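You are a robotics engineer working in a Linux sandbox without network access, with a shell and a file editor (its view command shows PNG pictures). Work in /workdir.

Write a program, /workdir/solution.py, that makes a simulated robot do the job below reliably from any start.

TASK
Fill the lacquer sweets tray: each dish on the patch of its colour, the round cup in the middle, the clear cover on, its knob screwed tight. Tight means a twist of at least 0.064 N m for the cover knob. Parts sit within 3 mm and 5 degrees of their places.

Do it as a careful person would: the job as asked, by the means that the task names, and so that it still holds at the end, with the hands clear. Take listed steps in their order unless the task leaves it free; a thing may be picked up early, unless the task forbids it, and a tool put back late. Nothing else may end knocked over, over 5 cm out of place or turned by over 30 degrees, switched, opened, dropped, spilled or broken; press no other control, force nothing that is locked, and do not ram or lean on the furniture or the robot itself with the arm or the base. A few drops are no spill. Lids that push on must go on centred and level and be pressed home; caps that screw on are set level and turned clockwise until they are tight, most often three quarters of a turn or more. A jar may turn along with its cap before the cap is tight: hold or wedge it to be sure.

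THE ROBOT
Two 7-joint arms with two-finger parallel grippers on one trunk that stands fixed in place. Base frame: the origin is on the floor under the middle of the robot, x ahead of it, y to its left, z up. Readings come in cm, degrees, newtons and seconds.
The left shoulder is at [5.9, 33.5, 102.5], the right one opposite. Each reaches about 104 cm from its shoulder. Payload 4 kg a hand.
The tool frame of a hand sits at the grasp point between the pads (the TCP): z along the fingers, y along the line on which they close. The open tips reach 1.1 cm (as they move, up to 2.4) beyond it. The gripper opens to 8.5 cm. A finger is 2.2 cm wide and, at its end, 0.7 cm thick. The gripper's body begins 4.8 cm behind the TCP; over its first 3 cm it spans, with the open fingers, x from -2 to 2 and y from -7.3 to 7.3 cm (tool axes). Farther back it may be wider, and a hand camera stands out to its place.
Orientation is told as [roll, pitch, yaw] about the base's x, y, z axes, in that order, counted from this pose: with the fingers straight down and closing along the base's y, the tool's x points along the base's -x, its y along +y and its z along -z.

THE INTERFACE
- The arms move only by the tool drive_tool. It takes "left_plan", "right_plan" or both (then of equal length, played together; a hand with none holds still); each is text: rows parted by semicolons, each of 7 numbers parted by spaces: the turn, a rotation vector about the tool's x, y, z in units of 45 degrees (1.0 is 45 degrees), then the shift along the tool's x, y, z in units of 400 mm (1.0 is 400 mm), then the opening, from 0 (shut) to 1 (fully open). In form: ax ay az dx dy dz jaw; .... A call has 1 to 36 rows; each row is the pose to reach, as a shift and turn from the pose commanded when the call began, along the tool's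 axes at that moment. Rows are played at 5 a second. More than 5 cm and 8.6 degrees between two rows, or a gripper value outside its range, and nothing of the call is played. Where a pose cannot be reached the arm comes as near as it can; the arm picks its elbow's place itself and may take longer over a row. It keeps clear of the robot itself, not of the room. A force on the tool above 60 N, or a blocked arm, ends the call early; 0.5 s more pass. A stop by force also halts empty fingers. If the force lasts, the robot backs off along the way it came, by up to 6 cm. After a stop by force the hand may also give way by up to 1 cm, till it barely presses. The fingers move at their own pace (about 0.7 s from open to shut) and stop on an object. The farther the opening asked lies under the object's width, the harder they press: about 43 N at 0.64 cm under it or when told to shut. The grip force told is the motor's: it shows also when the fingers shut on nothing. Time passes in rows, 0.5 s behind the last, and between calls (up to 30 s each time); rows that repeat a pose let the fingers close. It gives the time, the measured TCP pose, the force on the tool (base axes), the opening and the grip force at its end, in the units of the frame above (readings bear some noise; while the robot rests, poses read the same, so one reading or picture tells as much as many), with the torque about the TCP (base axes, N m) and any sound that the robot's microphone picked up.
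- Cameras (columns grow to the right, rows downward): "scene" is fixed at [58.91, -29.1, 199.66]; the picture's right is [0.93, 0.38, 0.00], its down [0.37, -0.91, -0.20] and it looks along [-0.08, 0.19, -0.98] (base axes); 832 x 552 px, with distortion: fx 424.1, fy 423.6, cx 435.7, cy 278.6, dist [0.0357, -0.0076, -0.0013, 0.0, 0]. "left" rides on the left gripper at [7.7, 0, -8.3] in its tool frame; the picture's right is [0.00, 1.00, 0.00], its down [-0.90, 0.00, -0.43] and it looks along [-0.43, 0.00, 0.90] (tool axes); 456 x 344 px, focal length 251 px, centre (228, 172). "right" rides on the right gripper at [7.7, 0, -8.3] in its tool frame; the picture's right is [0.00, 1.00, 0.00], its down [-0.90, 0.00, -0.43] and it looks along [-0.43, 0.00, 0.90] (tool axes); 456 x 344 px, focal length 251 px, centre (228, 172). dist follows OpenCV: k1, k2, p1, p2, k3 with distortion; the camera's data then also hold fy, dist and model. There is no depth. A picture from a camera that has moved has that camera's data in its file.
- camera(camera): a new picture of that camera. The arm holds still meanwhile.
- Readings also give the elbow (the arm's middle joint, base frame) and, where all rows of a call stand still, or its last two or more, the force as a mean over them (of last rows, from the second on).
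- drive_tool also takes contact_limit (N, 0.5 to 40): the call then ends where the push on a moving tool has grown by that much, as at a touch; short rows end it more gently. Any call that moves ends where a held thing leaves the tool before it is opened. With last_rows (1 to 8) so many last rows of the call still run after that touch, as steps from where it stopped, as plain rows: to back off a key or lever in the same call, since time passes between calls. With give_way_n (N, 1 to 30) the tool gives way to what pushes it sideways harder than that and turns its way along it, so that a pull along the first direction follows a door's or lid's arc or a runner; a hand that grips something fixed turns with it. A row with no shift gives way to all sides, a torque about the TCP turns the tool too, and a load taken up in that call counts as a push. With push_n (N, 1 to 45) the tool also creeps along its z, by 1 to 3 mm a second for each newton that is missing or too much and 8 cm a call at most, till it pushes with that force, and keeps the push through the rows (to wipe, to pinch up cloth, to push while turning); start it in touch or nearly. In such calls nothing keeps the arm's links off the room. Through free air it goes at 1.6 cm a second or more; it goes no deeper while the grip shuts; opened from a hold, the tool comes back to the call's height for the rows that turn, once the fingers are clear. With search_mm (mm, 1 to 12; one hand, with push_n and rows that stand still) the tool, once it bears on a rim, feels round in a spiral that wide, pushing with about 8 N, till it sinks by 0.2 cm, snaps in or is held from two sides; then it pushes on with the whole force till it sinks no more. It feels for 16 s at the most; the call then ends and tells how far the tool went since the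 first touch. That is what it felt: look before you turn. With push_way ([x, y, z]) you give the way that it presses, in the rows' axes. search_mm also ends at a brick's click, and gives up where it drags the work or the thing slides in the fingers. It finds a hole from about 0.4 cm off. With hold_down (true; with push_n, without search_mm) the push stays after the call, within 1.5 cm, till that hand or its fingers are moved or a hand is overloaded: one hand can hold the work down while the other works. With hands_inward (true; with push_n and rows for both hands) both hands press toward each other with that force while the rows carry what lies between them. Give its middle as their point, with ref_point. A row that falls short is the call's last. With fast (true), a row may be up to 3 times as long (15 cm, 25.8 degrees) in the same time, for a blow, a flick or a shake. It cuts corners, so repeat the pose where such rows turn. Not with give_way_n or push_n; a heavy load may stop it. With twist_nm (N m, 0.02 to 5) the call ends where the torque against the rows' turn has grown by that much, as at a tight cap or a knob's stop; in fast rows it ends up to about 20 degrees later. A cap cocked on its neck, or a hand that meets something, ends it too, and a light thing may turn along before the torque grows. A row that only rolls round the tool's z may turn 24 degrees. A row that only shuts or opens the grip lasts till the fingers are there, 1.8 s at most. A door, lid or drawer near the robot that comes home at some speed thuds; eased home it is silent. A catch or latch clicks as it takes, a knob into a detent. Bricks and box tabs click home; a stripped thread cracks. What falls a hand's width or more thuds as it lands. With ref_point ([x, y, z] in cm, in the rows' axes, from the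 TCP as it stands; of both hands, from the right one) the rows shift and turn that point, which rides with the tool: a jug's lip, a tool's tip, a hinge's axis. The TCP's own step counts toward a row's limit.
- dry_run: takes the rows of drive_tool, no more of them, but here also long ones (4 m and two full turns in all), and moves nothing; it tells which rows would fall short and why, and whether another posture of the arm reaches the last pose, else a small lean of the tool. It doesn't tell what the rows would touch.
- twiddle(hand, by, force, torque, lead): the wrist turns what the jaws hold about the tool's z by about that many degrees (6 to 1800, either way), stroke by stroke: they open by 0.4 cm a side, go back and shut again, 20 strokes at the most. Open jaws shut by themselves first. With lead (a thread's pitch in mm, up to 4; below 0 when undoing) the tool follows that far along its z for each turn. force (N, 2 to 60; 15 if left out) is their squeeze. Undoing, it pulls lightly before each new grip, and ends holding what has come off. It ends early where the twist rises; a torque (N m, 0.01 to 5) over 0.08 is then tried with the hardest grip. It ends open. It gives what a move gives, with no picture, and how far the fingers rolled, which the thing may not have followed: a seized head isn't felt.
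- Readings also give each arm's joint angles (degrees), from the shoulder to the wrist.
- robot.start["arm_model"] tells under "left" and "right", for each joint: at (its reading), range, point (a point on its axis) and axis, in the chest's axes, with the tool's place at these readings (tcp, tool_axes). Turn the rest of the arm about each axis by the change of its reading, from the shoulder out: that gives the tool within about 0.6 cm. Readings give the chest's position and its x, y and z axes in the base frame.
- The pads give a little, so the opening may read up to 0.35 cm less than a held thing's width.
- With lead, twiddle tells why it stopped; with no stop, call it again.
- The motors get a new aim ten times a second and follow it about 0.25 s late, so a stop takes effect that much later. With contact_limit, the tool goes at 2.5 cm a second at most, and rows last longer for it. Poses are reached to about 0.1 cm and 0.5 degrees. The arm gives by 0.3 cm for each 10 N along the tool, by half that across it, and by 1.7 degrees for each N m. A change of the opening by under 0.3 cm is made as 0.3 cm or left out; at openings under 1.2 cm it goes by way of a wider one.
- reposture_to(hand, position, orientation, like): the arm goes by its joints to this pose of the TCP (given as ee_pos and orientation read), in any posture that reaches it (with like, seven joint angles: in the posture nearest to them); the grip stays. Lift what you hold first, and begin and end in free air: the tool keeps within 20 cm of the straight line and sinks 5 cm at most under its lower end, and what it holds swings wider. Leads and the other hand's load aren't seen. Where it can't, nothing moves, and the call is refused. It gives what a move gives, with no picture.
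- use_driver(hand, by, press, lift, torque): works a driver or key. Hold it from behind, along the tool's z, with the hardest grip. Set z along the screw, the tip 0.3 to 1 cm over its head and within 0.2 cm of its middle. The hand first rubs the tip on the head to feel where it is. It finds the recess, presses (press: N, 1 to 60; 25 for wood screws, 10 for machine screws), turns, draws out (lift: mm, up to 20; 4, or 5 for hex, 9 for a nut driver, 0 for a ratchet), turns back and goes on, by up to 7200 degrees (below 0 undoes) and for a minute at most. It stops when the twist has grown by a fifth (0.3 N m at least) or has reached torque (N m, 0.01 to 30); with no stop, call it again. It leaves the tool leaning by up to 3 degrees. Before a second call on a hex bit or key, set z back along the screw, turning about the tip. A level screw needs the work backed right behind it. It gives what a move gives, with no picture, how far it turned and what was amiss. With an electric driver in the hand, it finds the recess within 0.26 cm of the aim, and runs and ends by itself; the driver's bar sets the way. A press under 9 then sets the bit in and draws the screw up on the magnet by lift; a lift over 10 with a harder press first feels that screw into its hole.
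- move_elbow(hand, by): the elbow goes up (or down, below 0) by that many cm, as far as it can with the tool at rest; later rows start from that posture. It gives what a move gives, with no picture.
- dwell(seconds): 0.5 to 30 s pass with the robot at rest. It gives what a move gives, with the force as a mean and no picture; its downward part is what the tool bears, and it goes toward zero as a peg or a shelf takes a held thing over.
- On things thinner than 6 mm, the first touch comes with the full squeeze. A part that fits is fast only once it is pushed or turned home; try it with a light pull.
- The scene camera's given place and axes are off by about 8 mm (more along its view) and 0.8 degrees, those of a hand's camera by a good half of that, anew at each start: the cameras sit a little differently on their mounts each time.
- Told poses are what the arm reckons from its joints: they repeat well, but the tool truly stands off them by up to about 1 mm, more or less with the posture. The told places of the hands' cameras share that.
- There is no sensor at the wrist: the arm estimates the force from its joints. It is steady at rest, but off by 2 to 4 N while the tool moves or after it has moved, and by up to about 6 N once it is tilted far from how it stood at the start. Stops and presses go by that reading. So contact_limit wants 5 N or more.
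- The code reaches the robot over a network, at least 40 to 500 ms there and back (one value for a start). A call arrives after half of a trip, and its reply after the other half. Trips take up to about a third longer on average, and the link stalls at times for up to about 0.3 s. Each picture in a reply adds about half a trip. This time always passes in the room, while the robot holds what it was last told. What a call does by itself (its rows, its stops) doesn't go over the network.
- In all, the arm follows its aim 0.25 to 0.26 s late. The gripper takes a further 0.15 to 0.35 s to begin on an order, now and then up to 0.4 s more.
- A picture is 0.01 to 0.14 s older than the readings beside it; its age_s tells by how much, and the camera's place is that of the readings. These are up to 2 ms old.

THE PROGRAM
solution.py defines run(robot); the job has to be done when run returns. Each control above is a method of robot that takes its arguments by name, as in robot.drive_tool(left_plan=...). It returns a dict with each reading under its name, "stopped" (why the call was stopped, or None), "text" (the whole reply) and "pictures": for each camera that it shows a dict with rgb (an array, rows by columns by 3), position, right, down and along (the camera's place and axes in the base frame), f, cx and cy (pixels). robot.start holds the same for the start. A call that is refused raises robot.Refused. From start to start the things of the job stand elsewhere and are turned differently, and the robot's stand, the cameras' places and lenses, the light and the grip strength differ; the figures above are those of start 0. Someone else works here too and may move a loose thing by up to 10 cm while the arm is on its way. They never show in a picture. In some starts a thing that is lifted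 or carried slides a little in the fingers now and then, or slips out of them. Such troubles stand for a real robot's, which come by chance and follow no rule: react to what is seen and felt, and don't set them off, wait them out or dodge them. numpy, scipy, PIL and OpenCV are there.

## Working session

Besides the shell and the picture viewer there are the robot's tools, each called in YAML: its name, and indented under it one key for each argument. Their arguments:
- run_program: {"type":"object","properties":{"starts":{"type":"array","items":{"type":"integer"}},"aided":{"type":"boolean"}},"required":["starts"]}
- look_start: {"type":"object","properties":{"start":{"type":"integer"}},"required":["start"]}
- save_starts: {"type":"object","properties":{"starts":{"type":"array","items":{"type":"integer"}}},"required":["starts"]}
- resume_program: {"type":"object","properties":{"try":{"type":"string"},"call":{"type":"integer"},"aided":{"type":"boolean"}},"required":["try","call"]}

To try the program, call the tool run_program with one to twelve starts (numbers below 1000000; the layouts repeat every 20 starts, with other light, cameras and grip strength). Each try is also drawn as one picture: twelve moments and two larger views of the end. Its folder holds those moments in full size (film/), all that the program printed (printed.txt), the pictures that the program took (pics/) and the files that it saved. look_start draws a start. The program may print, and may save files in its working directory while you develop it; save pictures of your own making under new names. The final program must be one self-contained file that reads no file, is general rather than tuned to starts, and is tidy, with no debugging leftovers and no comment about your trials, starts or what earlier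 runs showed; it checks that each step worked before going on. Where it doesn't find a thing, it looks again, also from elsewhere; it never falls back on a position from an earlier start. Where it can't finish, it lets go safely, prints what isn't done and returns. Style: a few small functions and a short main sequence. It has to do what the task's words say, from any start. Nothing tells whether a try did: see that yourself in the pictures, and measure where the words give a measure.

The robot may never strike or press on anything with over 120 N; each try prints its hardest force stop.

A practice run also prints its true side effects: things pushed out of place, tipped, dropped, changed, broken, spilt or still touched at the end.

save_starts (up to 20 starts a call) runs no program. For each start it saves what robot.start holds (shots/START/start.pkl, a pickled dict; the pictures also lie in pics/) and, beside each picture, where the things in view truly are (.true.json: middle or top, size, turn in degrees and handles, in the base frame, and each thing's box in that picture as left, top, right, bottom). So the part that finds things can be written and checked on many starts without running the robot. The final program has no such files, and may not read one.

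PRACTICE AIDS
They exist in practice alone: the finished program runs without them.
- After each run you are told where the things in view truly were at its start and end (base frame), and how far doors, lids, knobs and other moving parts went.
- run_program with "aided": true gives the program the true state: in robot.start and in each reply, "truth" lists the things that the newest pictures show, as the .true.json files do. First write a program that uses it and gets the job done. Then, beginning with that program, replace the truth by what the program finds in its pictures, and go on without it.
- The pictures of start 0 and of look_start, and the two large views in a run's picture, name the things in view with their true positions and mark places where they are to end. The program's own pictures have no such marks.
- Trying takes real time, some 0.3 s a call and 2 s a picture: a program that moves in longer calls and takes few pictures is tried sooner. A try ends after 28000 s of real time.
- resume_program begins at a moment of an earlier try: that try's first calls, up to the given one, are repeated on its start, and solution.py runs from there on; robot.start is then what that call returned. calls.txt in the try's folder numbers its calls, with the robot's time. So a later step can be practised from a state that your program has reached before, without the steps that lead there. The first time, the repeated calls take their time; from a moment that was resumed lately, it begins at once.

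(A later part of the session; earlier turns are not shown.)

```bash
cd /workdir; cat -n src/d_table.py; cat -n src/e_travel.py
```

```text
     1	
     2	
     3	# ---------------------------------------------------------------- the table
     4	
     5	class Table:
     6	    """The hands, the things of the job, and the space that anything else on the table may fill."""
     7	
     8	    def __init__(self, robot):
     9	        self.robot, self.hands = robot, [Hand(robot, 'left'), Hand(robot, 'right')]
    10	        self.dishes = [make_dish(colour) for colour in PATCHES]
    11	        self.tray, self.cup, self.cover, self.knob = make_tray(self.dishes), make_cup(), make_cover(), make_knob()
    12	        self.things = [self.tray, *self.dishes, self.cup, self.cover, self.knob]
    13	        self.cells = np.moveaxis(np.mgrid[10:100, -80:80, TABLE:TABLE + 22], 0, -1)
    14	        self.solid, self.mapped = np.ones(self.cells.shape[:3], bool), False
    15	
    16	    def others(self, *left_out):
    17	        return [thing for thing in self.things if thing.pose is not None and thing not in left_out]
    18	
    19	    def carve(self, view):
    20	        """Whatever lies between the camera and bare table is empty."""
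    21	        bare = (view.value > .62) & (view.chroma < .13) & (view.cover_heights(self.others()) == 0)
    22	        spots = view.project(self.cells).reshape(len(self.cells), -1, 2)
    23	        self.solid &= sample(cv2.erode(bare.astype(np.float32), np.ones((3, 3))), spots).reshape(self.solid.shape) < .9
    24	
    25	    def top(self):
    26	        """Which cells lie on the table top."""
    27	        labels = ndimage.label(~self.solid[..., 0])[0]
    28	        bare = np.argwhere(labels == np.bincount(labels[labels > 0]).argmax())
    29	        inside = cv2.fillConvexPoly(np.zeros(labels.shape, np.uint8), cv2.convexHull(bare[:, ::-1].astype(np.int32)), 1)
    30	        return inside > 0
    31	
    32	    def obstacles(self, *left_out):
    33	        """A search tree over everything that stands on the table."""
    34	        clouds = [apply(thing.pose, thing.body) for thing in self.others(*left_out)]
    35	        if self.mapped:
    36	            standing = np.logical_and.accumulate(self.solid, axis=2) & ndimage.binary_erosion(self.top(), iterations=2)[..., None]
    37	            clouds.append(self.cells[ndimage.binary_dilation(standing, np.ones((3, 3, 1)))])
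    38	        return cKDTree(np.vstack(clouds + [np.zeros((1, 3))]))
    39	
    40	    def clear_under(self, thing):
    41	        """A thing of the job explains the cells that it stands on."""
    42	        cloud = cKDTree(apply(thing.pose, np.vstack([thing.body * share for share in np.linspace(0, 1, 8)]))[:, :2])
    43	        self.solid[cloud.query(self.cells[:, :, 0, :2])[0] < 1.5] = False
    44	
    45	    def look(self, hand):
    46	        picture = self.robot.camera(camera=hand.side)['pictures'][hand.side]
    47	        view = View(picture, hand)
    48	        if self.mapped:
    49	            self.carve(view)
    50	        return view
    51	
    52	    def level_at(self, thing, pose):
    53	        """The height of what bears a thing at a pose: the cover under a dropped knob, the tray's floor, or the table."""
    54	        if thing is self.knob and self.cover.pose is not None and apart(pose, self.cover.pose) < self.cover.radius:
    55	            return TABLE + np.interp(apart(pose, self.cover.pose), (1.1, 1.4, 4, 7, 9.4), (STUD - .15, BOSS, 5, 4.7, 3.8))
    56	        in_tray = thing is not self.tray and self.tray.pose is not None and apart(pose, self.tray.pose) < 8
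    57	        return TABLE + FLOOR * in_tray
    58	
    59	    def on_top(self, pose):
    60	        return not self.mapped or norm(self.cells[self.top()][:, 0, :2] - pose[:2, 3], axis=1).min() < 2
    61	
    62	    def hiding(self, view, thing):
    63	        """What may hide this thing in a view. The tray hides nothing that stands in it."""
    64	        return view.cover_heights(self.others(thing, self.tray))
    65	
    66	    def refit(self, view, thing, start, heights):
    67	        """The best pose near start: standing on the level there or, if that fits far better, lying anyhow."""
    68	        standing = upright(*start[:2, 3], self.level_at(thing, start), yaw_of(start))
    69	        pose, score = fit(view, thing, standing, heights, reach=.8)
    70	        if thing is self.tray and not self.mapped:      # an uncalibrated camera misjudges its distance
    71	            return pose, fit(view, thing, pose, heights, LOOSE)[1]
    72	        if score < .8 and thing not in (self.tray, self.knob) and thing.pose is not None and apart(start, thing.pose) < 15:
    73	            loose, loose_score = fit(view, thing, start, heights, LOOSE, .8)
    74	            if loose_score > max(score + .2, SURE) and loose[2, 3] > standing[2, 3] - .15:
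    75	                return loose, loose_score
    76	        return pose, score
    77	
    78	    def search(self, view, thing):
    79	        """The best pose and its score: near the last pose, else on the table, else on top of something."""
    80	        self.tray.edges, heights = tray_edges(self.dishes), self.hiding(view, thing)
    81	        best = (None, 0.) if thing.pose is None else self.refit(view, thing, thing.pose, heights)
    82	        for level in (0,) if thing.pose is None else (0, BOSS if thing is self.knob else 2.5):
    83	            if best[1] < thing.sure:
    84	                starts = filter(self.on_top, guesses(view, thing, TABLE + level))
    85	                best = max([best] + [self.refit(view, thing, start, heights) for start in starts], key=itemgetter(1))
    86	        return best
    87	
    88	    def spot(self, view, thing, enough=SURE):
    89	        """Take a thing's pose from a view, if it shows there; gives its score, or 0."""
    90	        before, leans = thing.lean, thing.leans if thing.touched else (0,)
    91	        pose, score, lean = max(((*self.search(view, thing.lay(lean)), lean) for lean in leans), key=itemgetter(1))
    92	        if score < enough:
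    93	            thing.lay(before)
    94	            return 0.
    95	        self.put(thing.lay(lean), pose)
    96	        return score
    97	
    98	    def rest_of(self, view, thing):
    99	        """How clearly a view shows a thing by its seat, and its pose in the tray, or None if it is off the seat."""
   100	        seat = self.tray.pose @ thing.seat
   101	        pose, score = self.refit(view, thing, seat, self.hiding(view, thing))
   102	        off = inv(seat) @ pose
   103	        if thing.lean or norm(off[:3, 3]) > .28 or tilt_of(off) > 2.5 or abs(yaw_of(off)) > 4:
   104	            return score - .1, None
   105	        return score, thing.seat @ off
   106	
   107	    def put(self, thing, pose):
   108	        thing.pose = pose
   109	        if thing is self.tray:
   110	            for part in self.things:
   111	                if part.rest is not None:
   112	                    part.pose = pose @ part.rest
     1	
     2	
     3	# ---------------------------------------------------------------- getting about
     4	
     5	def routes(hand, goal, height):
     6	    """Level ways to a goal, no lower than height, that differ in where the wrist is turned."""
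     7	    wound = hand.wound + wrap(hand.winding(goal) - hand.wound)
     8	    wound = wound if -3 < wound < 363 else hand.winding(goal)
     9	    start, end = (np.r_[pose[:2, 3], max(pose[2, 3], height)] for pose in (hand.pose, goal))
    10	    for via in (end, start, (start + end) / 2, (start + end) / 2 - (8, 0, 0), (start + end) / 2 - (16, 0, 0)):
    11	        stops = [(*start, hand.wound), (*via, hand.wound), (*via, wound), (*end, wound)]
    12	        poses = [hand.station(*stop) for stop in stops]
    13	        turns = np.diff([hand.bearing(pose) + hand.sign * stop[3] for pose, stop in zip(poses, stops)])
    14	        yield poses[:1] + [pose for leg in zip(poses, poses[1:], turns) for pose in between(*leg)]
    15	
    16	
    17	def travel(table, hand, goal):
    18	    """Go to a pose in free air by the lowest way that keeps clear of everything."""
    19	    other = table.hands[hand.side == 'left']
    20	    if apart(hand.pose, goal) > 3 and apart(goal, parking(hand)) > 3:
    21	        park(table, other)
    22	    points = hand_points(max(hand.width, hand.opening))
    23	    if hand.load:
    24	        points = np.vstack([points, apply(hand.hold, hand.load.body[hand.load.body[:, 2] < .1])])
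    25	    obstacles = table.obstacles(hand.load)
    26	    room = lambda path: obstacles.query([apply(pose, points) for pose in path], distance_upper_bound=1.3)[0].min()
    27	    heights = TABLE - points[:, 2].min() + np.r_[4:8:.5, 8:19:2]
    28	    paths = (path for height in heights for path in routes(hand, goal, height))
    29	    path = next((path for path in paths if room(path) > 1.2), None) or next(routes(hand, goal, heights[-1]))
    30	    if path[0][2, 3] > hand.pose[2, 3] + .2:
    31	        hand.move(path[0])
    32	    hand.follow(between(hand.aim, path[0]) + path[1:])
    33	    if hand.stopped or apart(hand.pose, path[-1]) > 1.5:
    34	        raise Trouble(f'the {hand.side} hand did not get through')
    35	    if norm(hand.pose[:3, 3] - goal[:3, 3]) > .3:
    36	        hand.move(goal, contact_limit=10)
    37	
    38	
    39	def parking(hand):
    40	    return hand.station(40, 44 * hand.sign, 108, 15)
    41	
    42	
    43	def park(table, hand):
    44	    if norm(hand.pose[:3, 3] - parking(hand)[:3, 3]) > 3:
    45	        travel(table, hand, parking(hand))
    46	
    47	
    48	def nearest_hand(table, *poses):
    49	    return min(table.hands, key=lambda hand: max(apart(hand.shoulder, pose) for pose in poses))
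    50	
    51	
    52	def reaches(hand, pose):
    53	    return apart(hand.shoulder, pose) < 70.4
    54	
    55	
    56	def sweep(table, stops=((45, 22, 20), (52, 25, 100), (58, 25, 180), (52, 45, 150), (40, 44, 15), (32, 8, 20))):
    57	    """Views of the table from many sides."""
    58	    for hand in table.hands:
    59	        for x, y, wound in stops:
    60	            travel(table, hand, hand.station(x, y * hand.sign, 106, wound))
    61	            yield table.look(hand)
    62	
    63	
    64	def overhead(table, thing):
    65	    """Views from above the place where a thing was last."""
    66	    if thing.pose is not None:
    67	        hand = min(table.hands, key=lambda hand: apart(hand.pose, thing.pose) + 99 * (not reaches(hand, thing.pose)) - 50 * bool(hand.load))
    68	        for height, turn in ((99, 0), (104, 0), (100, 120), (100, 120)):
    69	            travel(table, hand, hand.station(*thing.pose[:2, 3], height, 5 + (np.clip(hand.wound - 5, 0, 349) + turn) % 350))
    70	            yield table.look(hand)
    71	
    72	
    73	def find(table, thing):
    74	    """Look for a thing where it was last, then all over the table, till it is seen for sure or no view is left."""
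    75	    best = 0.
    76	    for view in itertools.chain(overhead(table, thing), sweep(table)):
    77	        best = table.spot(view, thing, max(best, SURE - .1)) or best
    78	        if best >= thing.sure:
    79	            break
    80	    if not best:
    81	        raise Trouble(f'the {thing.name} was not found')
    82	
    83	
    84	def review(table, *things):
    85	    """Look whether these things sit on their seats in the tray. The clearest view of each decides."""
    86	    verdicts = dict.fromkeys(things, (SURE - .05, None))
    87	    for view in overhead(table, table.tray):
    88	        if table.spot(view, table.tray, SURE - .1):
    89	            verdicts = {thing: max(verdicts[thing], table.rest_of(view, thing), key=itemgetter(0)) for thing in things}
    90	        if all(score >= thing.sure and rest is not None for thing, (score, rest) in verdicts.items()):
    91	            break
    92	    for thing in things:
    93	        thing.rest = verdicts[thing][1]
    94	    table.put(table.tray, table.tray.pose)
    95	    return all(thing.rest is not None for thing in things)
    96	
    97	
    98	def calibrate(table, hand):
    99	    """Find how the hand's camera truly sits, from views of the tray all round; gives the views."""
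   100	    tray, views, sights = table.tray, [], []
   101	    for shift, wound in (((-3, 5, 19), 10), ((0, -5, 12), 10), ((-4, 0, 12), 100), ((0, 5, 12), 190), ((0, -5, 19), 190)):
   102	        travel(table, hand, hand.station(*tray.pose[:3, 3] + shift, wound))
   103	        views.append(view := table.look(hand))
   104	        if table.spot(view, tray):
   105	            heights = table.hiding(view, tray)
   106	            pose = fit(view, tray, tray.pose, heights, LOOSE)[0]
   107	            points = tray.edges.at[shows(moved(tray.edges, pose), view, heights)[1]]
   108	            sights.append((view, points, view.project(apply(pose, points))))
   109	
   110	    def misses(guess):
   111	        for view in views:
   112	            view.eye = view.tool @ hand.camera @ frame(guess[:3], guess[3:6])
   113	        pose = tray.pose @ upright(*guess[6:8], 0, guess[8])
   114	        return np.concatenate([(view.project(apply(pose, points)) - spots).ravel() for view, points, spots in sights] + [guess[:6]])
   115	
   116	    result = least_squares(misses, np.zeros(9))
   117	    if len(sights) < 4 or np.std(misses(result.x)) > .6:
   118	        raise Trouble(f'the {hand.side} camera could not be calibrated')
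   119	    hand.camera = hand.camera @ frame(result.x[:3], result.x[3:6])
   120	    table.put(tray, tray.pose @ upright(*result.x[6:8], 0, result.x[8]))
   121	    return views
   122	
   123	
   124	def survey(table, tray):
   125	    """Calibrate both cameras on the tray, find the things of the job, and map what else stands on the table."""
   126	    first, views, round_tray = [table.look(hand) for hand in table.hands], [], []
   127	    for hand in table.hands:
   128	        if hand.joints[1] < 0:      # with its shoulder swung round backward, an arm cannot reach across
   129	            hand.reposture(parking(hand))
   130	    if not any(table.spot(view, tray) for view in first):
   131	        find(table, tray)
   132	    for hand, view in zip(table.hands, first):
   133	        round_tray += calibrate(table, hand)
   134	        view.eye = view.tool @ hand.camera
   135	        travel(table, hand, hand.station(54, 24 * hand.sign, 104, 130))
   136	        views += [view, table.look(hand)]
   137	        park(table, hand)
   138	        views.append(table.look(hand))
   139	    for thing in table.things[1:]:
   140	        pose, score = max((table.search(view, thing) for view in views), key=itemgetter(1))
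   141	        thing.pose = pose if score > .4 else None
   142	    for view in views + round_tray:
   143	        table.carve(view)
   144	    for thing in table.others():
   145	        table.clear_under(thing)
   146	    table.mapped = True
   147	    for thing in table.things:
   148	        if thing.pose is None:
   149	            find(table, thing)
   150	            table.clear_under(thing)
```

```bash
cd /workdir; cat -n src/f_job.py; cat -n src/z_debug.py; cat dev.py; cat mkresume.py; cat b12.py
```

```text
     1	
     2	
     3	# ---------------------------------------------------------------- picking and placing
     4	
     5	def grip_pose(thing, turn):
     6	    """The level pose of a hand that grips a thing. It reaches deeper round one that lies tilted."""
     7	    x, y, z = apply(thing.pose, (0, 0, thing.grip))
     8	    return upright(x, y, z + tip_length(thing.width) - tilt_of(thing.pose) / 40, yaw_of(thing.pose) + turn)
     9	
    10	
    11	def best_turn(table, hand, thing, goal):
    12	    """The turn of the hand against a thing that leaves it most room and keeps the wrist off its limits."""
    13	    obstacles, points = table.obstacles(thing), hand_points(hand.opening)
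    14	
    15	    def cost(turn):
    16	        grip = grip_pose(thing, turn)
    17	        windings = [hand.winding(pose) for pose in ([grip] if thing.is_round else [grip, goal @ upright(0, 0, 0, turn)])]
    18	        crowding = np.exp(-1.5 * obstacles.query(apply(grip, points))[0]).sum()
    19	        return crowding + .3 * sum(abs(wound - 180) > 170 for wound in windings) + abs(windings[0] - hand.wound) / 5000
    20	
    21	    return min(range(0, 360, 15) if thing.is_round else (90, 270), key=cost)
    22	
    23	
    24	def reach_for(table, hand, thing, goal=None):
    25	    """Bring the open fingers round a thing, after a last look from just above it."""
    26	    for _ in range(6):
    27	        expected, tilt = thing.pose, tilt_of(thing.pose)
    28	        if not reaches(hand, expected) or tilt > 55:
    29	            break
    30	        hand.opening, over = min(thing.width + SLACK + tilt / 25, 8.5), thing.height - thing.grip + 1.5 + tilt / 15
    31	        turn = best_turn(table, hand, thing, goal)
    32	        travel(table, hand, raised(grip_pose(thing, turn), over))
    33	        if not table.spot(table.look(hand), thing, SURE - .1 * bool(thing.lean)):
    34	            find(table, thing)
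    35	        elif norm(apply(expected, thing.body) - apply(thing.pose, thing.body), axis=1).max() < .8:
    36	            grip, thing.touched = grip_pose(thing, turn), True
    37	            hand.move(raised(grip, over))
    38	            hand.move(grip, step=.3, contact_limit=7)
    39	            if hand.pose[2, 3] - grip[2, 3] < .3 + tilt / 40:
    40	                return
    41	            hand.rise(over)
    42	    raise Trouble(f'the fingers did not get round the {thing.name}')
    43	
    44	
    45	def pick(table, hand, thing, goal=None):
    46	    reach_for(table, hand, thing, goal)
    47	    hand.grip(thing)
    48	    thing.rest = None
    49	    hand.rise(1.5)
    50	
    51	
    52	def look_in_hand(table, hand):
    53	    """Take a view and measure in it how the load sits in the fingers. A tilt must earn its place."""
    54	    view, thing = table.look(hand), hand.load
    55	    fits = [fit(view, thing, thing.pose, view.cover_heights([]), freedom, reach) for freedom in (HELD, LOOSE) for reach in (.15, .5, 1.2)]
    56	    pose, score = max(fits, key=lambda result: result[1] - .04 * tilt_of(inv(thing.pose) @ result[0]))
    57	    if score > SURE - .05:
    58	        thing.pose, hand.hold = pose, inv(hand.pose) @ pose
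    59	    return view
    60	
    61	
    62	def carry_over(table, hand, goal, height, wound=None):
    63	    """Carry the load to a height over its goal. A round load may arrive turned any way."""
    64	    if not reaches(hand, goal):
    65	        raise Trouble(f'the place for the {hand.load.name} is out of reach')
    66	    pose = hand.placing(raised(goal, height))
    67	    if hand.load.is_round:
    68	        pose = hand.station(*pose[:3, 3], wound or np.clip(hand.wound, 20, 340))
    69	    travel(table, hand, pose)
    70	
    71	
    72	def lower(hand, goal, height=-.5):
    73	    """Line the load up over its goal and lower it to a height, or till it bears; gives the height that it came to."""
    74	    if hand.load.is_round:
    75	        goal = goal @ upright(0, 0, 0, yaw_of(inv(goal) @ hand.load.pose))
    76	    hand.move(hand.placing(raised(goal, hand.load.pose[2, 3] - goal[2, 3])))
    77	    hand.move(hand.placing(raised(goal, height)), .3 if height > 0 else .12, contact_limit=6)
    78	    return hand.load.pose[2, 3] - goal[2, 3]
    79	
    80	
    81	def set_on(table, hand, base, seat, heights, wound=None):
    82	    """Lower the load to its seat on a base, with a look at both from each of these heights; gives by how much it missed."""
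    83	    carry_over(table, hand, base.pose @ seat, heights[0], wound)
    84	    for looked_before, height in enumerate((*heights[1:], -.5)):
    85	        expected = base.pose
    86	        if not table.spot(look_in_hand(table, hand), base, SURE - .1) and not looked_before:
    87	            find(table, base)
    88	            return np.inf
    89	        if apart(expected, base.pose) > (.4 if looked_before else 1):
    90	            return np.inf
    91	        above = lower(hand, base.pose @ seat, height)
    92	    return abs(above)
    93	
    94	
    95	def let_go(hand):
    96	    hand.release()
    97	    hand.rise(5)
    98	
    99	
   100	def free_spots(table, thing, hands, margin=4, near=30, far=67):
   101	    """Spots of the table that these hands reach, the best first: close to a thing, and with a margin round it."""
   102	    cells = table.cells[:, :, 1]
   103	    room = np.minimum(table.obstacles(thing).query(cells)[0] - thing.radius, margin)
   104	    merit = room - 3 * np.maximum(max(thing.radius + 3, 7) - ndimage.distance_transform_edt(table.top()), 0)
   105	    merit -= .03 * norm(cells - thing.pose[:3, 3], axis=2)
   106	    for hand in hands:
   107	        distance = norm(cells[..., :2] - hand.shoulder[:2, 3], axis=2)
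   108	        merit -= 9 * np.abs(distance - np.clip(distance, near, far))
   109	    return table.cells[:, :, 0].reshape(-1, 3)[np.argsort(-merit, axis=None)]
   110	
   111	
   112	def set_down(table, hand, spot, wound=None):
   113	    carry_over(table, hand, spot, 4, wound)
   114	    look_in_hand(table, hand)
   115	    lower(hand, spot)
   116	    let_go(hand)
   117	
   118	
   119	def set_aside(table, hand, *others):
   120	    set_down(table, hand, upright(*free_spots(table, hand.load, (hand, *others))[0], yaw_of(hand.load.pose)))
   121	
   122	
   123	def take_away(table, thing, *others):
   124	    """Move a thing to a free spot, which these other hands reach too."""
   125	    hand = nearest_hand(table, thing.pose)
   126	    pick(table, hand, thing, thing.pose)
   127	    set_aside(table, hand, *others)
   128	
   129	
   130	def turn_over(table, hand):
   131	    """Lay a fallen thing at a free spot, take it anew with a leaning hand, and lean the other way by a quarter turn."""
   132	    thing, obstacles, end = hand.load, table.obstacles(hand.load), min(abs(hand.load.lean), 90) - 28
   133	
   134	    def leaning(spot, lean, height):
   135	        return spot @ frame((0, 0, PIVOT + height), (0, lean, 0)) @ upright(0, 0, tip_length(thing.width) - .5)
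   136	
   137	    def room(spot):
   138	        points = [apply(leaning(spot, lean, 0), hand_points(thing.width + SLACK)) for lean in (-28, end)]
   139	        return min(obstacles.query(np.vstack(points))[0].min(), obstacles.query(spot[:3, 3])[0] - thing.radius - 2, 3)
   140	
   141	    places = free_spots(table, thing, [hand], 12, 48, 60)[:400:3]
   142	    spot = max((hand.station(*place, wound) for place in places for wound in (110, 90, 250, 270)), key=room)
   143	    laid = spot @ upright(0, 0, 0, 90 * np.sign(thing.lean))
   144	    set_down(table, hand, laid, hand.winding(spot))
   145	    travel(table, hand, leaning(spot, 0, thing.height + 2.5))
   146	    hand.move(leaning(spot, -28, thing.height + .5))
   147	    hand.move(leaning(spot, -28, 0), .3, contact_limit=7)
   148	    hand.grip(thing)
   149	    hand.move(leaning(spot, -28, 3.5))
   150	    hand.move(leaning(spot, end, 3.5))
   151	    hand.move(leaning(spot, end, -.2), .12, contact_limit=6)
   152	    hand.release()
   153	    hand.move(leaning(spot, end, 8.5))
   154	    hand.move(leaning(spot, 0, 8.5))
   155	    thing.pose = laid
   156	
   157	
   158	def fetch(table, thing, goal):
   159	    """Pick a thing up, upright and level, with a hand that reaches its goal; gives that hand."""
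   160	    for _ in range(5):
   161	        hand = nearest_hand(table, thing.pose, goal)
   162	        if not (reaches(hand, thing.pose) and reaches(hand, goal)):
   163	            take_away(table, thing, nearest_hand(table, goal))
   164	            continue
   165	        pick(table, hand, thing, goal)
   166	        if tilt_of(hand.hold) > 3:
   167	            set_aside(table, hand)
   168	        elif thing.lean:
   169	            turn_over(table, hand)
   170	        else:
   171	            return hand
   172	    raise Trouble(f'the {thing.name} could not be taken up upright')
   173	
   174	
   175	def bring(table, thing):
   176	    """Take a thing to its seat in the tray. A finger needs the cup's place to set a dish down."""
   177	    if apart(thing.pose, table.tray.pose @ thing.seat) < .5 and review(table, thing):
   178	        return
   179	    if thing in table.dishes and table.cup.rest is not None:
   180	        take_away(table, table.cup)
   181	    for _ in range(2):      # a dish that ends over half its tolerance out is set once more
   182	        hand = fetch(table, thing, table.tray.pose @ thing.seat)
   183	        if not any(set_on(table, hand, table.tray, thing.seat, (4, 1.6)) < .25 for _ in range(5)):
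   184	            raise Trouble(f'the {thing.name} does not go down on its seat')
   185	        let_go(hand)
   186	        if not review(table, thing):
   187	            raise Trouble(f'the {thing.name} is off its seat')
   188	        if thing not in table.dishes or apart(thing.rest, thing.seat) < .15:
   189	            break
   190	
   191	
   192	# ---------------------------------------------------------------- the knob
   193	
   194	FIRM = .13          # N m: twice the twist that counts as tight
   195	
   196	
   197	def take_hold(hand, thing):
   198	    """Wind the open hand back round the knob by whole flutes, and grip it."""
   199	    hand.roll(-30 * round(((180 - hand.wound) * hand.sign + 150) / 30) - 10)
   200	    hand.move(raised(upright(*thing.pose[:3, 3], yaw_of(hand.pose)), thing.grip + tip_length(thing.width)))
   201	    hand.roll(10)       # takes up the wrist's own friction
   202	    hand.grip(thing)
   203	
   204	
   205	def thread_takes(table, hand):
   206	    """Turn the knob on the stud and raise it a little: if the cover comes with it, lower it again and let go."""
   207	    hand.roll(300, 10, wait=3, push_n=8)
   208	    cover, down = table.cover, hand.pose
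   209	    hand.rise(1.7)
   210	    view = table.look(hand)
   211	    pose, score = fit(view, cover, raised(cover.pose, .6), table.hiding(view, cover), LOOSE, .9)
   212	    if score > SURE and pose[2, 3] < cover.pose[2, 3] + .6:
   213	        return False
   214	    hand.move(raised(down, -.3), .15, contact_limit=6)
   215	    let_go(hand)
   216	    if score <= SURE:
   217	        raise Trouble('the cover was not seen under the knob')
   218	    return True
   219	
   220	
   221	def start_knob(table, knob):
   222	    """Set the knob on the cover's stud, unless it has dropped there, and turn it till its thread has taken."""
   223	    cover, on_stud = table.cover, upright(0, 0, STUD - .18)
   224	    if apart(knob.pose, cover.pose) < cover.radius:
   225	        find(table, cover)
   226	        find(table, knob)
   227	    sits = apart(knob.pose, cover.pose) < .8
   228	    if sits:
   229	        reach_for(table, hand := nearest_hand(table, knob.pose), knob)
   230	        take_hold(hand, knob)
   231	    else:
   232	        hand = fetch(table, knob, cover.pose)
   233	    for _ in range(5):
   234	        if (sits or set_on(table, hand, cover, on_stud, (3,), 180 + 155 * hand.sign) < .6) and thread_takes(table, hand):
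   235	            table.things.remove(knob)
   236	            return add_knob(cover, knob)
   237	        sits = False
   238	    raise Trouble('the knob does not take the thread')
   239	
   240	
   241	def stroke(hand, cover, angle):
   242	    """Turn the knob clockwise under a push that holds the cover still.
   243	    Gives the twist that the knob bears at the end: what the wrist loses when the fingers open."""
   244	    level = cover.pose[2, 3]
   245	    take_hold(hand, cover)
   246	    hand.roll(angle, 12, wait=3, push_n=10, twist_nm=.25)
   247	    if hand.stopped:
   248	        hand.roll(8, 2, wait=3, push_n=10)
   249	    borne = hand.twist
   250	    hand.release()
   251	    cover.pose[2, 3] = level        # the fingers creep down the knob, but the cover does not sink
   252	    return borne - hand.twist
   253	
   254	
   255	def screw(table, cover, strokes=3):
   256	    """Turn the knob for so many strokes, or till it has been firm twice running; gives the twist that it bore both times."""
   257	    hand, twists = nearest_hand(table, cover.pose), [0.]
   258	    reach_for(table, hand, cover)
   259	    while len(twists) <= strokes and min(twists[-2:]) < FIRM:
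   260	        twists.append(stroke(hand, cover, 20 if twists[-1] >= FIRM else 300))
   261	    hand.rise(5)
   262	    return min(twists[-2:])
   263	
   264	
   265	def tighten(table, cover):
   266	    parts = (*table.dishes, table.cup, cover)
   267	    if not review(table, *parts):
   268	        close(table, cover)
   269	    twist = screw(table, cover, 16)
   270	    if twist < FIRM:
   271	        raise Trouble('the knob does not come tight')
   272	    if not review(table, *parts):
   273	        raise Trouble('a part has come off its seat')
   274	    return twist
   275	
   276	
   277	# ---------------------------------------------------------------- the job
   278	
   279	def make_safe(table):
   280	    """Put down whatever is held and lift the hands clear."""
   281	    for hand in table.hands:
   282	        if hand.load:
   283	            set_aside(table, hand)
   284	        elif hand.pose[2, 3] < TABLE + 12:
   285	            hand.rise(5)
   286	
   287	
   288	def attempt(table, step, thing):
   289	    """Do a step, and after any trouble look for the thing and begin the step anew."""
   290	    for again in range(7):
   291	        try:
   292	            if again:
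   293	                make_safe(table)
   294	                find(table, thing)
   295	            return step(table, thing)
   296	        except Trouble as trouble:
   297	            print('Trouble:', trouble)
   298	    raise Trouble(f'gave up on the {thing.name}')
   299	
   300	
   301	def fill(table):
   302	    """Bring the dishes and then the cup, till all are seen on their seats together."""
   303	    parts = sorted(table.dishes, key=lambda dish: dish.pose[1, 3]) + [table.cup]
   304	    for _ in range(3):
   305	        for part in parts:
   306	            if part.rest is None:
   307	                attempt(table, bring, part)
   308	        if review(table, *parts):
   309	            return
   310	    raise Trouble('the tray does not stay filled')
   311	
   312	
   313	def close(table, cover):
   314	    """Put the cover on the filled tray. If it has fallen on the tray, take it off first."""
   315	    if apart(cover.pose, table.tray.pose) < 2 * cover.radius:
   316	        take_away(table, cover)
   317	    fill(table)
   318	    bring(table, cover)
   319	
   320	
   321	def withdraw(table):
   322	    for _ in range(3):
   323	        with contextlib.suppress(Trouble):
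   324	            make_safe(table)
   325	            return [park(table, hand) for hand in table.hands]
   326	
   327	
   328	def run(robot):
   329	    table = Table(robot)
   330	    try:
   331	        attempt(table, survey, table.tray)
   332	        fill(table)
   333	        attempt(table, start_knob, table.knob)
   334	        attempt(table, screw, table.cover)
   335	        attempt(table, close, table.cover)
   336	        twist = attempt(table, tighten, table.cover)
   337	        print(f'Done: the tray is filled and covered, and the knob bore a twist of {twist:.2f} N m.')
   338	    except Trouble as trouble:
   339	        missing = [thing.name for thing in (*table.dishes, table.cup, table.cover) if thing.rest is None]
   340	        print(f'Not done, {trouble}. Not in place: {", ".join(missing) or "nothing"}. The knob is not known to be tight.')
   341	    withdraw(table)
     1	
     2	
     3	# ======== development only ========
     4	import pickle, time, builtins
     5	_F = []
     6	def _say(*a):
     7	    if not _F: _F.append(open('debug.txt', 'w'))
     8	    builtins.print(*a, file=_F[0], flush=True)
     9	np.set_printoptions(suppress=True, linewidth=200, precision=2)
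    10	def print(*a):
    11	    builtins.print(*a); _say('!!', *a)
    12	_LOG = {'looks': [], 'n': 0}
    13	def _p(p): return 'None' if p is None else f'({p[0,3]:.2f},{p[1,3]:.2f},{p[2,3]:.2f} y{yaw_of(p):.1f} t{tilt_of(p):.1f})'
    14	_play = Hand.play
    15	def _dplay(self, rows, **g):
    16	    try: _play(self, rows, **g)
    17	    finally:
    18	        _LOG['n'] += 1
    19	        r = _LOG['last']
    20	        extra = [l for l in r['text'].split('\n') if not any(l.startswith(k) for k in ('left joints', 'right joints', 't:', 'left_', 'right_', 'chest', 'left mean', 'right mean', 'stopped'))]
    21	        _say(f"  {_LOG['n']} t{r['t']} {self.side[0]} n{len(rows)} {_p(self.pose)} w{self.wound:.0f} j {np.round(r[self.side+'_joint angles']).astype(int).tolist()} jaw {self.width} {self.squeeze} F{r[self.side+'_ft_force']} Tz {r[self.side+'_wrist_torque'][2]} {g or ''} {(self.stopped or '')[:150]} {extra or ''}")
    22	Hand.play = _dplay
    23	_rep = Hand.reposture
    24	def _drep(self, goal):
    25	    _rep(self, goal); _LOG['n'] += 1
    26	    _say(f"  {_LOG['n']} REPOSTURE {self.side} {_p(self.pose)} w{self.wound:.0f} j {self.joints} {self.stopped}")
    27	Hand.reposture = _drep
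    28	_look = Table.look
    29	def _dlook(self, hand):
    30	    v = _look(self, hand); _LOG['n'] += 1
    31	    _LOG['looks'].append(dict(n=_LOG['n'], side=hand.side, pic=_LOG['last']['pictures'][hand.side], width=hand.width, camera=hand.camera, hand=hand.pose, load=hand.load and hand.load.name, hold=hand.hold,
    32	                              poses={t.name: t.pose for t in self.things}, rests={t.name: t.rest for t in self.things}, truth=_LOG['last'].get('truth')))
    33	    _say(f"  {_LOG['n']} LOOK {hand.side}")
    34	    return v
    35	Table.look = _dlook
    36	_search = Table.search
    37	def _dsearch(self, view, thing):
    38	    r = _search(self, view, thing); _say(f'     search {thing.name}{getattr(thing, "lean", "")} {_p(r[0])} {r[1]:.2f}'); return r
    39	Table.search = _dsearch
    40	_refit = Table.refit
    41	def _drefit(self, view, thing, *a):
    42	    import sys
    43	    r = _refit(self, view, thing, *a)
    44	    if sys._getframe(1).f_code.co_name == 'rest_of': _say(f'     seated? {thing.name} {_p(inv(self.tray.pose @ thing.seat) @ r[0])} {r[1]:.2f}')
    45	    return r
    46	Table.refit = _drefit
    47	def _trace(name):
    48	    f = globals()[name]
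    49	    def g(*a, **k):
    50	        _say('>', name, *[getattr(x, 'name', getattr(x, 'side', '')) for x in a if not isinstance(x, np.ndarray)])
    51	        r = f(*a, **k)
    52	        if name == 'calibrate': _say('   mount', a[1].camera[:3, 3], turn_of(a[1].camera), 'tray', _p(a[0].tray.pose), bool(r))
    53	        elif name == 'review': _say('   < review', r, *[x.name[:3] + _p(inv(a[0].tray.pose @ x.seat) @ x.pose) for x in a[1:]])
    54	        elif isinstance(r, (bool, float, np.bool_, np.floating)): _say('   <', name, r)
    55	        return r
    56	    globals()[name] = g
    57	for _n in ('calibrate', 'find', 'pick', 'set_on', 'bring', 'review', 'start_knob', 'screw', 'thread_takes', 'tighten', 'set_aside', 'lower', 'let_go', 'stroke', 'turn_over', 'close', 'make_safe'):
    58	    if _n in globals(): _trace(_n)
    59	if 'look_in_hand' in globals():
    60	    _lih = look_in_hand
    61	    def look_in_hand(table, hand, *a):
    62	        b = hand.hold
    63	        try: return _lih(table, hand, *a)
    64	        finally: _say('     hold', _p(b), '->', _p(hand.hold), turn_of(inv(b) @ hand.hold))
    65	_fit = fit
    66	def fit(view, thing, *a, **k):
    67	    r = _fit(view, thing, *a, **k)
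    68	    import sys
    69	    if sys._getframe(1).f_code.co_name not in ('refit', '<listcomp>', 'look_in_hand'): _say(f'     fit {thing.name} {_p(r[0])} {r[1]:.2f}')
    70	    return r
    71	class _Robot:
    72	    def __init__(s, r): s.r, s.start, s.Refused = r, r.start, r.Refused
    73	    def __getattr__(s, k):
    74	        def f(**a):
    75	            _LOG['last'] = getattr(s.r, k)(**a); return _LOG['last']
    76	        return f
    77	_init = Table.__init__
    78	def _dinit(self, robot): _init(self, robot); _LOG['table'] = self
    79	Table.__init__ = _dinit
    80	_run = run
    81	def run(robot):
    82	    t0 = time.process_time()
    83	    try: _run(_Robot(robot))
    84	    finally:
    85	        t = _LOG['table']
    86	        pickle.dump(dict(looks=_LOG['looks'], start=_LOG.get('start', robot.start), solid=t.solid, poses={x.name: x.pose for x in t.things}, cameras=[h.camera for h in t.hands]), open('log.pkl', 'wb'))
    87	        _say('cpu', time.process_time() - t0, 'calls', _LOG['n'], 'looks', len(_LOG['looks']))
    88	        for x in t.things: _say(x.name, _p(x.pose))
import pickle,glob,sys,json
exec(open('/workdir/clean.py').read())
np.set_printoptions(suppress=True,linewidth=200,precision=2)
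def load(run): return pickle.load(open(sorted(glob.glob(f'/workdir/runs/{run}*'))[0]+'/log.pkl','rb'))
class FakeRobot:
    def __init__(s,start): s.start=start
def P(p): return 'None' if p is None else f'({p[0,3]:.2f},{p[1,3]:.2f},{p[2,3]:.2f} y{yaw_of(p):.1f} t{tilt_of(p):.1f})'
def state(L,n):
    k=[x for x in L['looks'] if x['n']==n][0]
    t=Table(FakeRobot(L['start']))
    for x in t.things: x.pose,x.rest=k['poses'].get(x.name),k['rests'].get(x.name)
    if 'knob' not in k['poses']: add_knob(t.cover,t.knob); t.things.remove(t.knob)
    t.tray.edges=tray_edges(t.dishes)
    h=t.hands[k['side']=='right']; h.pose,h.width=k['hand'],k['width']
    if 'cameras' in L: h.camera=L['cameras'][k['side']=='right']
    else:
        e=np.eye(4); e[:3]=np.transpose([k['pic'][q] for q in ('right','down','along','position')]); h.camera=inv(h.pose)@frame(e[:3,3],turn_of(e))@L['mounts'][k['side']=='right']
    return t,View(k['pic'],h),k
def overlay(v,k,items,z=3,crop=None):
    im=cv2.resize(k['pic']['rgb'][...,::-1].copy(),None,fx=z,fy=z,interpolation=cv2.INTER_CUBIC)
    for thing,pose,H in items:
        e=moved(thing.seen_from(apply(inv(pose),v.eye[:3,3])),pose); f,s=shows(e,v,H); e2=only(e,s)
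        if not s.any(): continue
        sp,nm,ok=match(e2,v,2.); pr=v.project(e2.at); d=np.abs(((pr-sp)*nm).sum(1))
        pix=v.focal/norm(pose[:3,3]-v.eye[:3,3])
        for p,o,dd in zip(pr,ok,d): cv2.circle(im,tuple((((p+.5)*z-.5)*4).round().astype(int)),5,(0,255,0) if o and dd<max(.9,.07*pix) else (0,200,255) if o else (0,0,255),-1,cv2.LINE_AA,2)
    if crop: im=im[crop[1]*z:crop[3]*z,crop[0]*z:crop[2]*z]
    return im
# usage: mkresume.py RUN LOOK BODYFILE ; state is that noted just before look LOOK
from dev import *
import base64,zlib,os
os.system('./build.sh')
run,n,body=sys.argv[1],int(sys.argv[2]),open(sys.argv[3]).read()
L=load(run); k=[x for x in L['looks'] if x['n']>=n][0]
st={a:b for a,b in L['start'].items() if a!='pictures'}; st['pictures']={s:{a:b for a,b in p.items() if a!='rgb'} for s,p in L['start']['pictures'].items()}
S=dict(start=st,poses=k['poses'],rests=k['rests'],solid=L['solid'],cameras=L['cameras'])
blob=base64.b64encode(zlib.compress(pickle.dumps(S))).decode()
open('solution.py','a').write(f'''
import base64, zlib
def _run(robot):
    S = pickle.loads(zlib.decompress(base64.b64decode("{blob}")))
    now, robot.start = robot.start, S['start']
    table = Table(robot)
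    for x in table.things: x.pose, x.rest = S['poses'].get(x.name), S['rests'].get(x.name)
    if 'knob' not in S['poses']: add_knob(table.cover, table.knob); table.things.remove(table.knob)
    table.solid, table.mapped = S['solid'], True
    for h, c in zip(table.hands, S['cameras']):
        h.read(now); h.camera, h.aim, h.opening = c, h.pose, min(8.5, h.width)
    _LOG['start'] = S['start']
    body(table, robot)
{body}
''')
def body(table, robot):
    global look_in_hand
    keep, keep2 = View.hollow, look_in_hand
    for thing in [t for t in table.things if t.name in NAMES]:
        thing.touched = True
        View.hollow = lambda self, ring: not keep(self, ring)
        def stage(table, thing):
            global look_in_hand
            find(table, thing)
            hand = nearest_hand(table, thing.pose)
            print('staging', thing.name, thing.lean)
            pick(table, hand, thing, thing.pose)
            if thing is table.knob:
                if thing.lean: hand.hold = hand.hold @ upright(0, 0, 0, 180)
                thing.lay(90 if thing.lean else 180)
                look_in_hand = lambda *a: None
            try: turn_over(table, hand)
            finally: look_in_hand = keep2
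        try:
            for _ in range(2): attempt(table, stage, thing)
            View.hollow = keep
            find(table, thing)
            print('staged', thing.name, thing.lean)
            attempt(table, start_knob if thing is table.knob else bring, thing)
            print('brought')
        except Trouble as t: print('FAILED', t); make_safe(table)
    withdraw(table)
```

```bash
cd /workdir; ls runs | tail -20; d=$(ls -d runs/045*); echo $d; grep -n "!!" $d/debug.txt; cat sheet.py; sed -n 1,200p $d/calls.txt | cut -c1-150 | sed -n 115,135p
```

```text
043_start61
043_start64
043_start66
043_start68
043_start71
043_start73
043_start80
044_start102
044_start103
044_start105
044_start106
044_start107
044_start109
044_start110
044_start112
044_start114
044_start115
044_start118
044_start120
045_start106
runs/045_start106
119:!! Trouble: the green dish slipped out of the fingers
338:!! Trouble: the fingers did not get round the green dish
560:!! Trouble: the fingers did not get round the green dish
669:!! Trouble: the fingers did not get round the green dish
753:!! Trouble: the fingers did not get round the green dish
1195:!! Trouble: the fingers did not get round the green dish
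1278:!! Trouble: the fingers did not get round the green dish
1279:!! FAILED gave up on the green dish
import sys,glob,cv2,numpy as np
run=sorted(glob.glob(f'runs/{sys.argv[1]}*'))[0]
fs=[f for f in sorted(glob.glob(run+'/pics/*.png'),key=lambda f:int(f.split('/')[-1].split('_')[0])) if 'scene' not in f]
num=lambda f:int(f.split('/')[-1].split('_')[0])
a,b=(int(v) for v in sys.argv[2].split('-')); fs=[f for f in fs if a<=num(f)<=b]
k=float(sys.argv[3]) if len(sys.argv)>3 else 1; n=int(sys.argv[4]) if len(sys.argv)>4 else 4
ims=[]
for f in fs:
    im=cv2.resize(cv2.imread(f),None,fx=k,fy=k,interpolation=cv2.INTER_CUBIC if k>1 else cv2.INTER_AREA); cv2.putText(im,f.split('/')[-1][:-4],(5,18),0,.6,(0,255,255),2); ims.append(im)
while len(ims)%n: ims.append(0*ims[0])
cv2.imwrite('v/s.png',np.vstack([np.hstack(ims[i:i+n]) for i in range(0,len(ims),n)]))
115 231.4 s drive_tool
116 233.3 s drive_tool
117 233.4 s camera
118 235.5 s drive_tool
119 238.1 s drive_tool
120 240.1 s drive_tool
121 241.1 s drive_tool
122 242.1 s drive_tool
123 246.7 s drive_tool
124 250.2 s drive_tool
125 251.4 s drive_tool
126 253.0 s drive_tool
127 253.1 s camera
128 257.1 s drive_tool
129 257.2 s camera
130 264.8 s drive_tool
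131 265.5 s drive_tool
132 265.6 s camera
133 272.7 s drive_tool
134 276.1 s drive_tool
135 276.1 s camera
```

```bash
cd /workdir; rm -f v/s.png; python sheet.py 045 64-78 1.5 3; cat b14.py
```

```text
def body(table, robot):
    try: fill(table)
    except Trouble as t: print('FAILED', t)
    withdraw(table)
```

View /workdir/v/s.png

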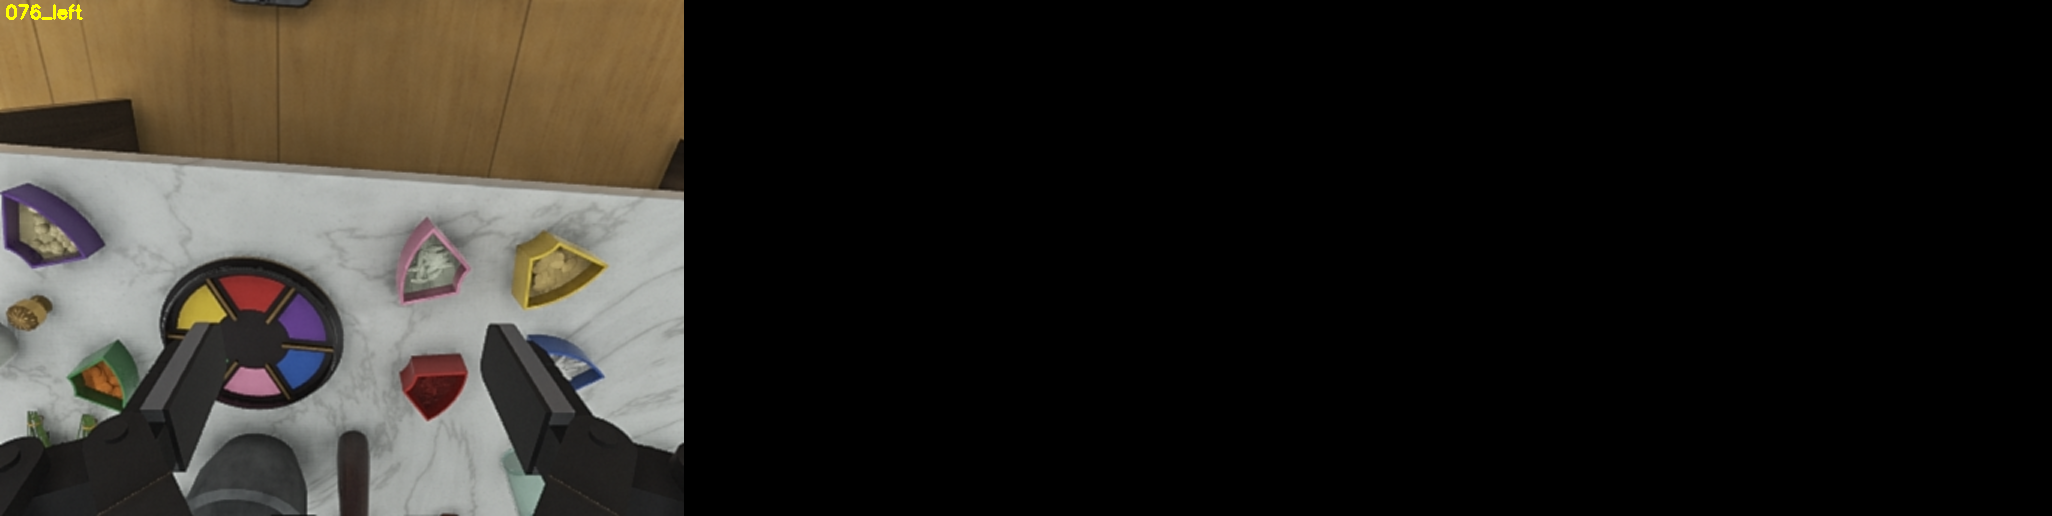

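```bash
cd /workdir; sed -n 100,175p runs/045_start106/debug.txt | cut -c1-200
```

```text
  54 t220.6 r n3 (53.04,-1.98,90.67 y4.8 t0.2) w29 j [24, 42, -18, 72, 13, 67, 142] jaw 6.8 0.1 F[0.0, -0.5, -0.2] Tz 0.0   
> pick  left green dish
  55 t225.3 r n20 (39.86,-43.97,108.03 y-46.2 t0.1) w29 j [-17, 6, 1, 94, 0, 80, 152] jaw 6.8 0.0 F[-0.8, -0.1, 0.7] Tz 0.04   
  56 t226.5 r n3 (39.92,-43.97,108.03 y-32.2 t0.1) w15 j [-18, 6, 0, 93, 0, 80, 166] jaw 6.8 0.0 F[-0.4, -0.4, 0.6] Tz 0.22   
  57 t231.4 l n20 (51.68,2.33,90.13 y-16.8 t0.2) w17 j [14, 45, -37, 75, 27, 68, 143] jaw 6.8 0.0 F[0.2, 0.5, 2.2] Tz -0.04   
  58 t233.3 l n7 (52.97,-1.93,88.37 y4.9 t0.3) w42 j [22, 49, -31, 68, 25, 70, 123] jaw 6.8 0.1 F[1.4, -0.1, -0.4] Tz -0.08   
  59 LOOK left
     search green dish0 (52.94,-2.12,82.00 y94.9 t0.0) 0.97
     search green dish90 (52.91,-2.13,82.00 y125.1 t0.0) 0.33
     search green dish-90 (53.96,-2.20,82.00 y-107.6 t0.0) 0.17
     search green dish180 (49.55,-4.27,82.00 y124.6 t0.0) 0.30
  60 t235.5 l n1 (52.84,-2.11,88.38 y4.8 t0.3) w42 j [22, 49, -31, 68, 25, 70, 122] jaw 6.8 0.1 F[1.9, -1.2, 0.4] Tz -0.07   
  61 t238.1 l n10 (52.90,-2.06,85.50 y4.8 t0.3) w42 j [22, 51, -31, 70, 26, 66, 122] jaw 6.8 0.1 F[2.1, -0.1, 1.0] Tz -0.06 {'contact_limit': 7}  
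  62 t240.1 l n1 (52.89,-2.09,85.64 y4.8 t0.2) w42 j [22, 51, -30, 70, 26, 66, 121] jaw 5.74 41.3 F[0.8, 0.2, 2.3] Tz -0.08   
  63 t241.1 l n1 (52.88,-2.10,86.96 y4.9 t0.2) w42 j [22, 50, -31, 69, 25, 67, 122] jaw 5.74 41.2 F[0.5, 0.8, -0.2] Tz -0.06   
> set_on  left tray 
  64 t242.1 l n2 (52.84,-2.08,89.68 y4.8 t0.2) w42 j [22, 48, -32, 67, 25, 71, 122] jaw 5.74 41.7 F[0.6, 0.9, -0.9] Tz -0.05   
  65 t246.7 l n20 (52.79,-2.12,89.64 y135.4 t0.0) w172 j [36, 44, -1, 68, 1, 68, 7] jaw 5.74 40.9 F[1.4, -0.4, 0.9] Tz -0.09   
  66 t250.2 l n15 (65.58,7.96,90.36 y-152.3 t0.2) w231 j [29, 54, 17, 48, -14, 80, -44] jaw 4.6 0.1 F[0.8, -0.4, 0.3] Tz -0.02  stopped in row 15 (left hand): the held thing left the tool; the command
!! Trouble: the green dish slipped out of the fingers
> make_safe 
  67 t251.4 l n3 (65.58,8.02,95.33 y-152.4 t0.1) w230 j [28, 52, 17, 42, -13, 87, -45] jaw 4.6 0.0 F[-0.5, 0.4, 0.5] Tz -0.13   
> find  green dish
  68 t253.0 l n5 (65.56,7.95,98.96 y-152.4 t0.1) w231 j [27, 52, 17, 35, -13, 94, -46] jaw 4.6 0.1 F[0.6, -1.6, -0.6] Tz 0.03   
  69 LOOK left
     search green dish0 (67.14,7.64,82.80 y-61.3 t0.0) 0.28
     search green dish90 (66.76,8.48,82.80 y33.3 t0.0) 0.22
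     search green dish-90 (67.58,6.96,82.80 y-48.0 t0.0) 0.28
     search green dish180 (65.93,9.59,82.80 y-81.9 t0.0) 0.09
  70 t257.1 l n6 (64.52,8.45,104.04 y-152.4 t0.1) w230 j [27, 51, 17, 29, -13, 101, -46] jaw 4.6 0.1 F[1.0, -0.3, 0.8] Tz 0.06   
  71 LOOK left
     search green dish0 (66.57,9.81,82.80 y-52.1 t0.0) 0.29
     search green dish90 (65.69,8.33,82.80 y-160.3 t0.0) 0.33
     search green dish-90 (65.69,8.33,82.80 y-160.3 t0.0) 0.33
     search green dish180 (65.90,6.49,82.80 y-92.2 t0.0) 0.27
  72 t264.8 l n20 (65.54,7.94,99.94 y-32.3 t0.2) w351 j [32, 53, 33, 34, -26, 97, -161] jaw 4.6 0.2 F[0.3, -0.7, 0.4] Tz -0.03   
  73 t265.5 l n1 (65.62,8.01,100.05 y-32.5 t0.2) w350 j [31, 53, 33, 34, -26, 97, -161] jaw 4.6 0.1 F[-0.3, 0.0, 0.3] Tz 0.02   
  74 LOOK left
     search green dish0 (65.45,10.10,82.80 y-47.9 t0.0) 0.24
     search green dish90 (64.69,6.85,82.80 y-122.6 t0.0) 0.25
     search green dish-90 (66.68,7.21,82.80 y-41.2 t0.0) 0.22
     search green dish180 (65.17,6.71,82.80 y-92.5 t0.0) 0.34
  75 t272.7 l n20 (65.55,8.06,99.96 y-166.3 t0.1) w217 j [26, 52, 15, 33, -12, 95, -32] jaw 4.6 0.0 F[0.4, -1.0, 0.5] Tz 0.01   
  76 t276.1 l n14 (65.56,8.00,100.06 y97.5 t0.1) w120 j [22, 52, -1, 32, 1, 95, 60] jaw 4.6 0.2 F[0.5, -0.5, 0.0] Tz -0.12   
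  77 LOOK left
     search green dish0 (66.53,6.08,82.00 y177.6 t0.0) 0.35
     search green dish90 (61.50,0.20,82.00 y8.0 t0.0) 0.57
     search green dish-90 (61.50,0.20,82.00 y8.0 t0.0) 0.57
     search green dish180 (65.24,8.92,82.80 y-82.2 t0.0) 0.30
  78 t283.1 l n20 (44.99,22.06,106.05 y46.9 t0.2) w63 j [7, 14, -11, 88, 3, 78, 115] jaw 4.6 0.0 F[0.0, 0.2, -0.3] Tz -0.02   
  79 t285.1 l n7 (44.99,21.96,106.02 y3.9 t0.1) w20 j [4, 14, -15, 88, 4, 78, 157] jaw 4.6 0.0 F[-0.1, 0.4, 0.5] Tz -0.13   
  80 LOOK left
     search green dish0 (61.35,-0.46,82.00 y18.8 t0.0) 0.33
     search green dish90 (61.01,-0.10,82.00 y2.9 t0.0) 0.57
     search green dish-90 (62.05,-0.56,82.00 y-90.4 t0.0) 0.31
     search green dish180 (60.71,0.18,82.00 y-138.9 t0.0) 0.46
  81 t292.6 l n17 (51.95,25.03,106.05 y90.0 t0.2) w100 j [11, 22, 2, 77, -1, 82, 81] jaw 4.6 0.1 F[0.6, 0.2, -0.1] Tz -0.03   
  82 LOOK left
     search green dish0 (61.50,0.20,82.00 y8.0 t0.0) 0.00
     search green dish90 (61.50,0.20,82.00 y8.0 t0.0) 0.00
     search green dish-90 (61.50,0.20,82.00 y8.0 t0.0) 0.00
     search green dish180 (61.50,0.20,82.00 y8.0 t0.0) 0.00
  83 t299.2 l n16 (57.94,25.01,105.93 y171.1 t0.0) w180 j [20, 31, 21, 64, -10, 87, 8] jaw 4.6 0.1 F[-0.2, -1.6, 0.2] Tz 0.03   
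  84 LOOK left
     search green dish0 (61.13,8.75,82.00 y2.4 t0.0) 0.13
     search green dish90 (61.34,-0.05,82.00 y-1.9 t0.0) 0.44
     search green dish-90 (61.10,0.81,82.00 y17.8 t0.0) 0.22
     search green dish180 (65.33,6.85,82.80 y-89.0 t0.0) 0.51
  85 t306.6 l n16 (52.08,45.02,106.01 y163.9 t0.1) w150 j [-1, 24, 22, 75, -9, 83, 39] jaw 4.6 0.0 F[1.0, -0.1, 0.4] Tz -0.01   
  86 LOOK left
     search green dish0 (61.50,0.20,82.00 y8.0 t0.0) 0.00
     search green dish90 (61.50,0.20,82.00 y8.0 t0.0) 0.00
     search green dish-90 (61.50,0.20,82.00 y8.0 t0.0) 0.00
     search green dish180 (61.50,0.20,82.00 y8.0 t0.0) 0.00
  87 t314.1 l n20 (39.97,43.94,106.01 y62.0 t0.2) w45 j [-7, 7, 13, 97, -2, 76, 138] jaw 4.6 0.0 F[1.9, 0.1, 0.7] Tz -0.02   
  88 t315.6 l n5 (40.03,44.00,106.02 y32.3 t0.2) w15 j [-9, 7, 10, 97, -1, 77, 167] jaw 4.6 0.1 F[1.2, 0.2, 0.3] Tz 0.06   
```

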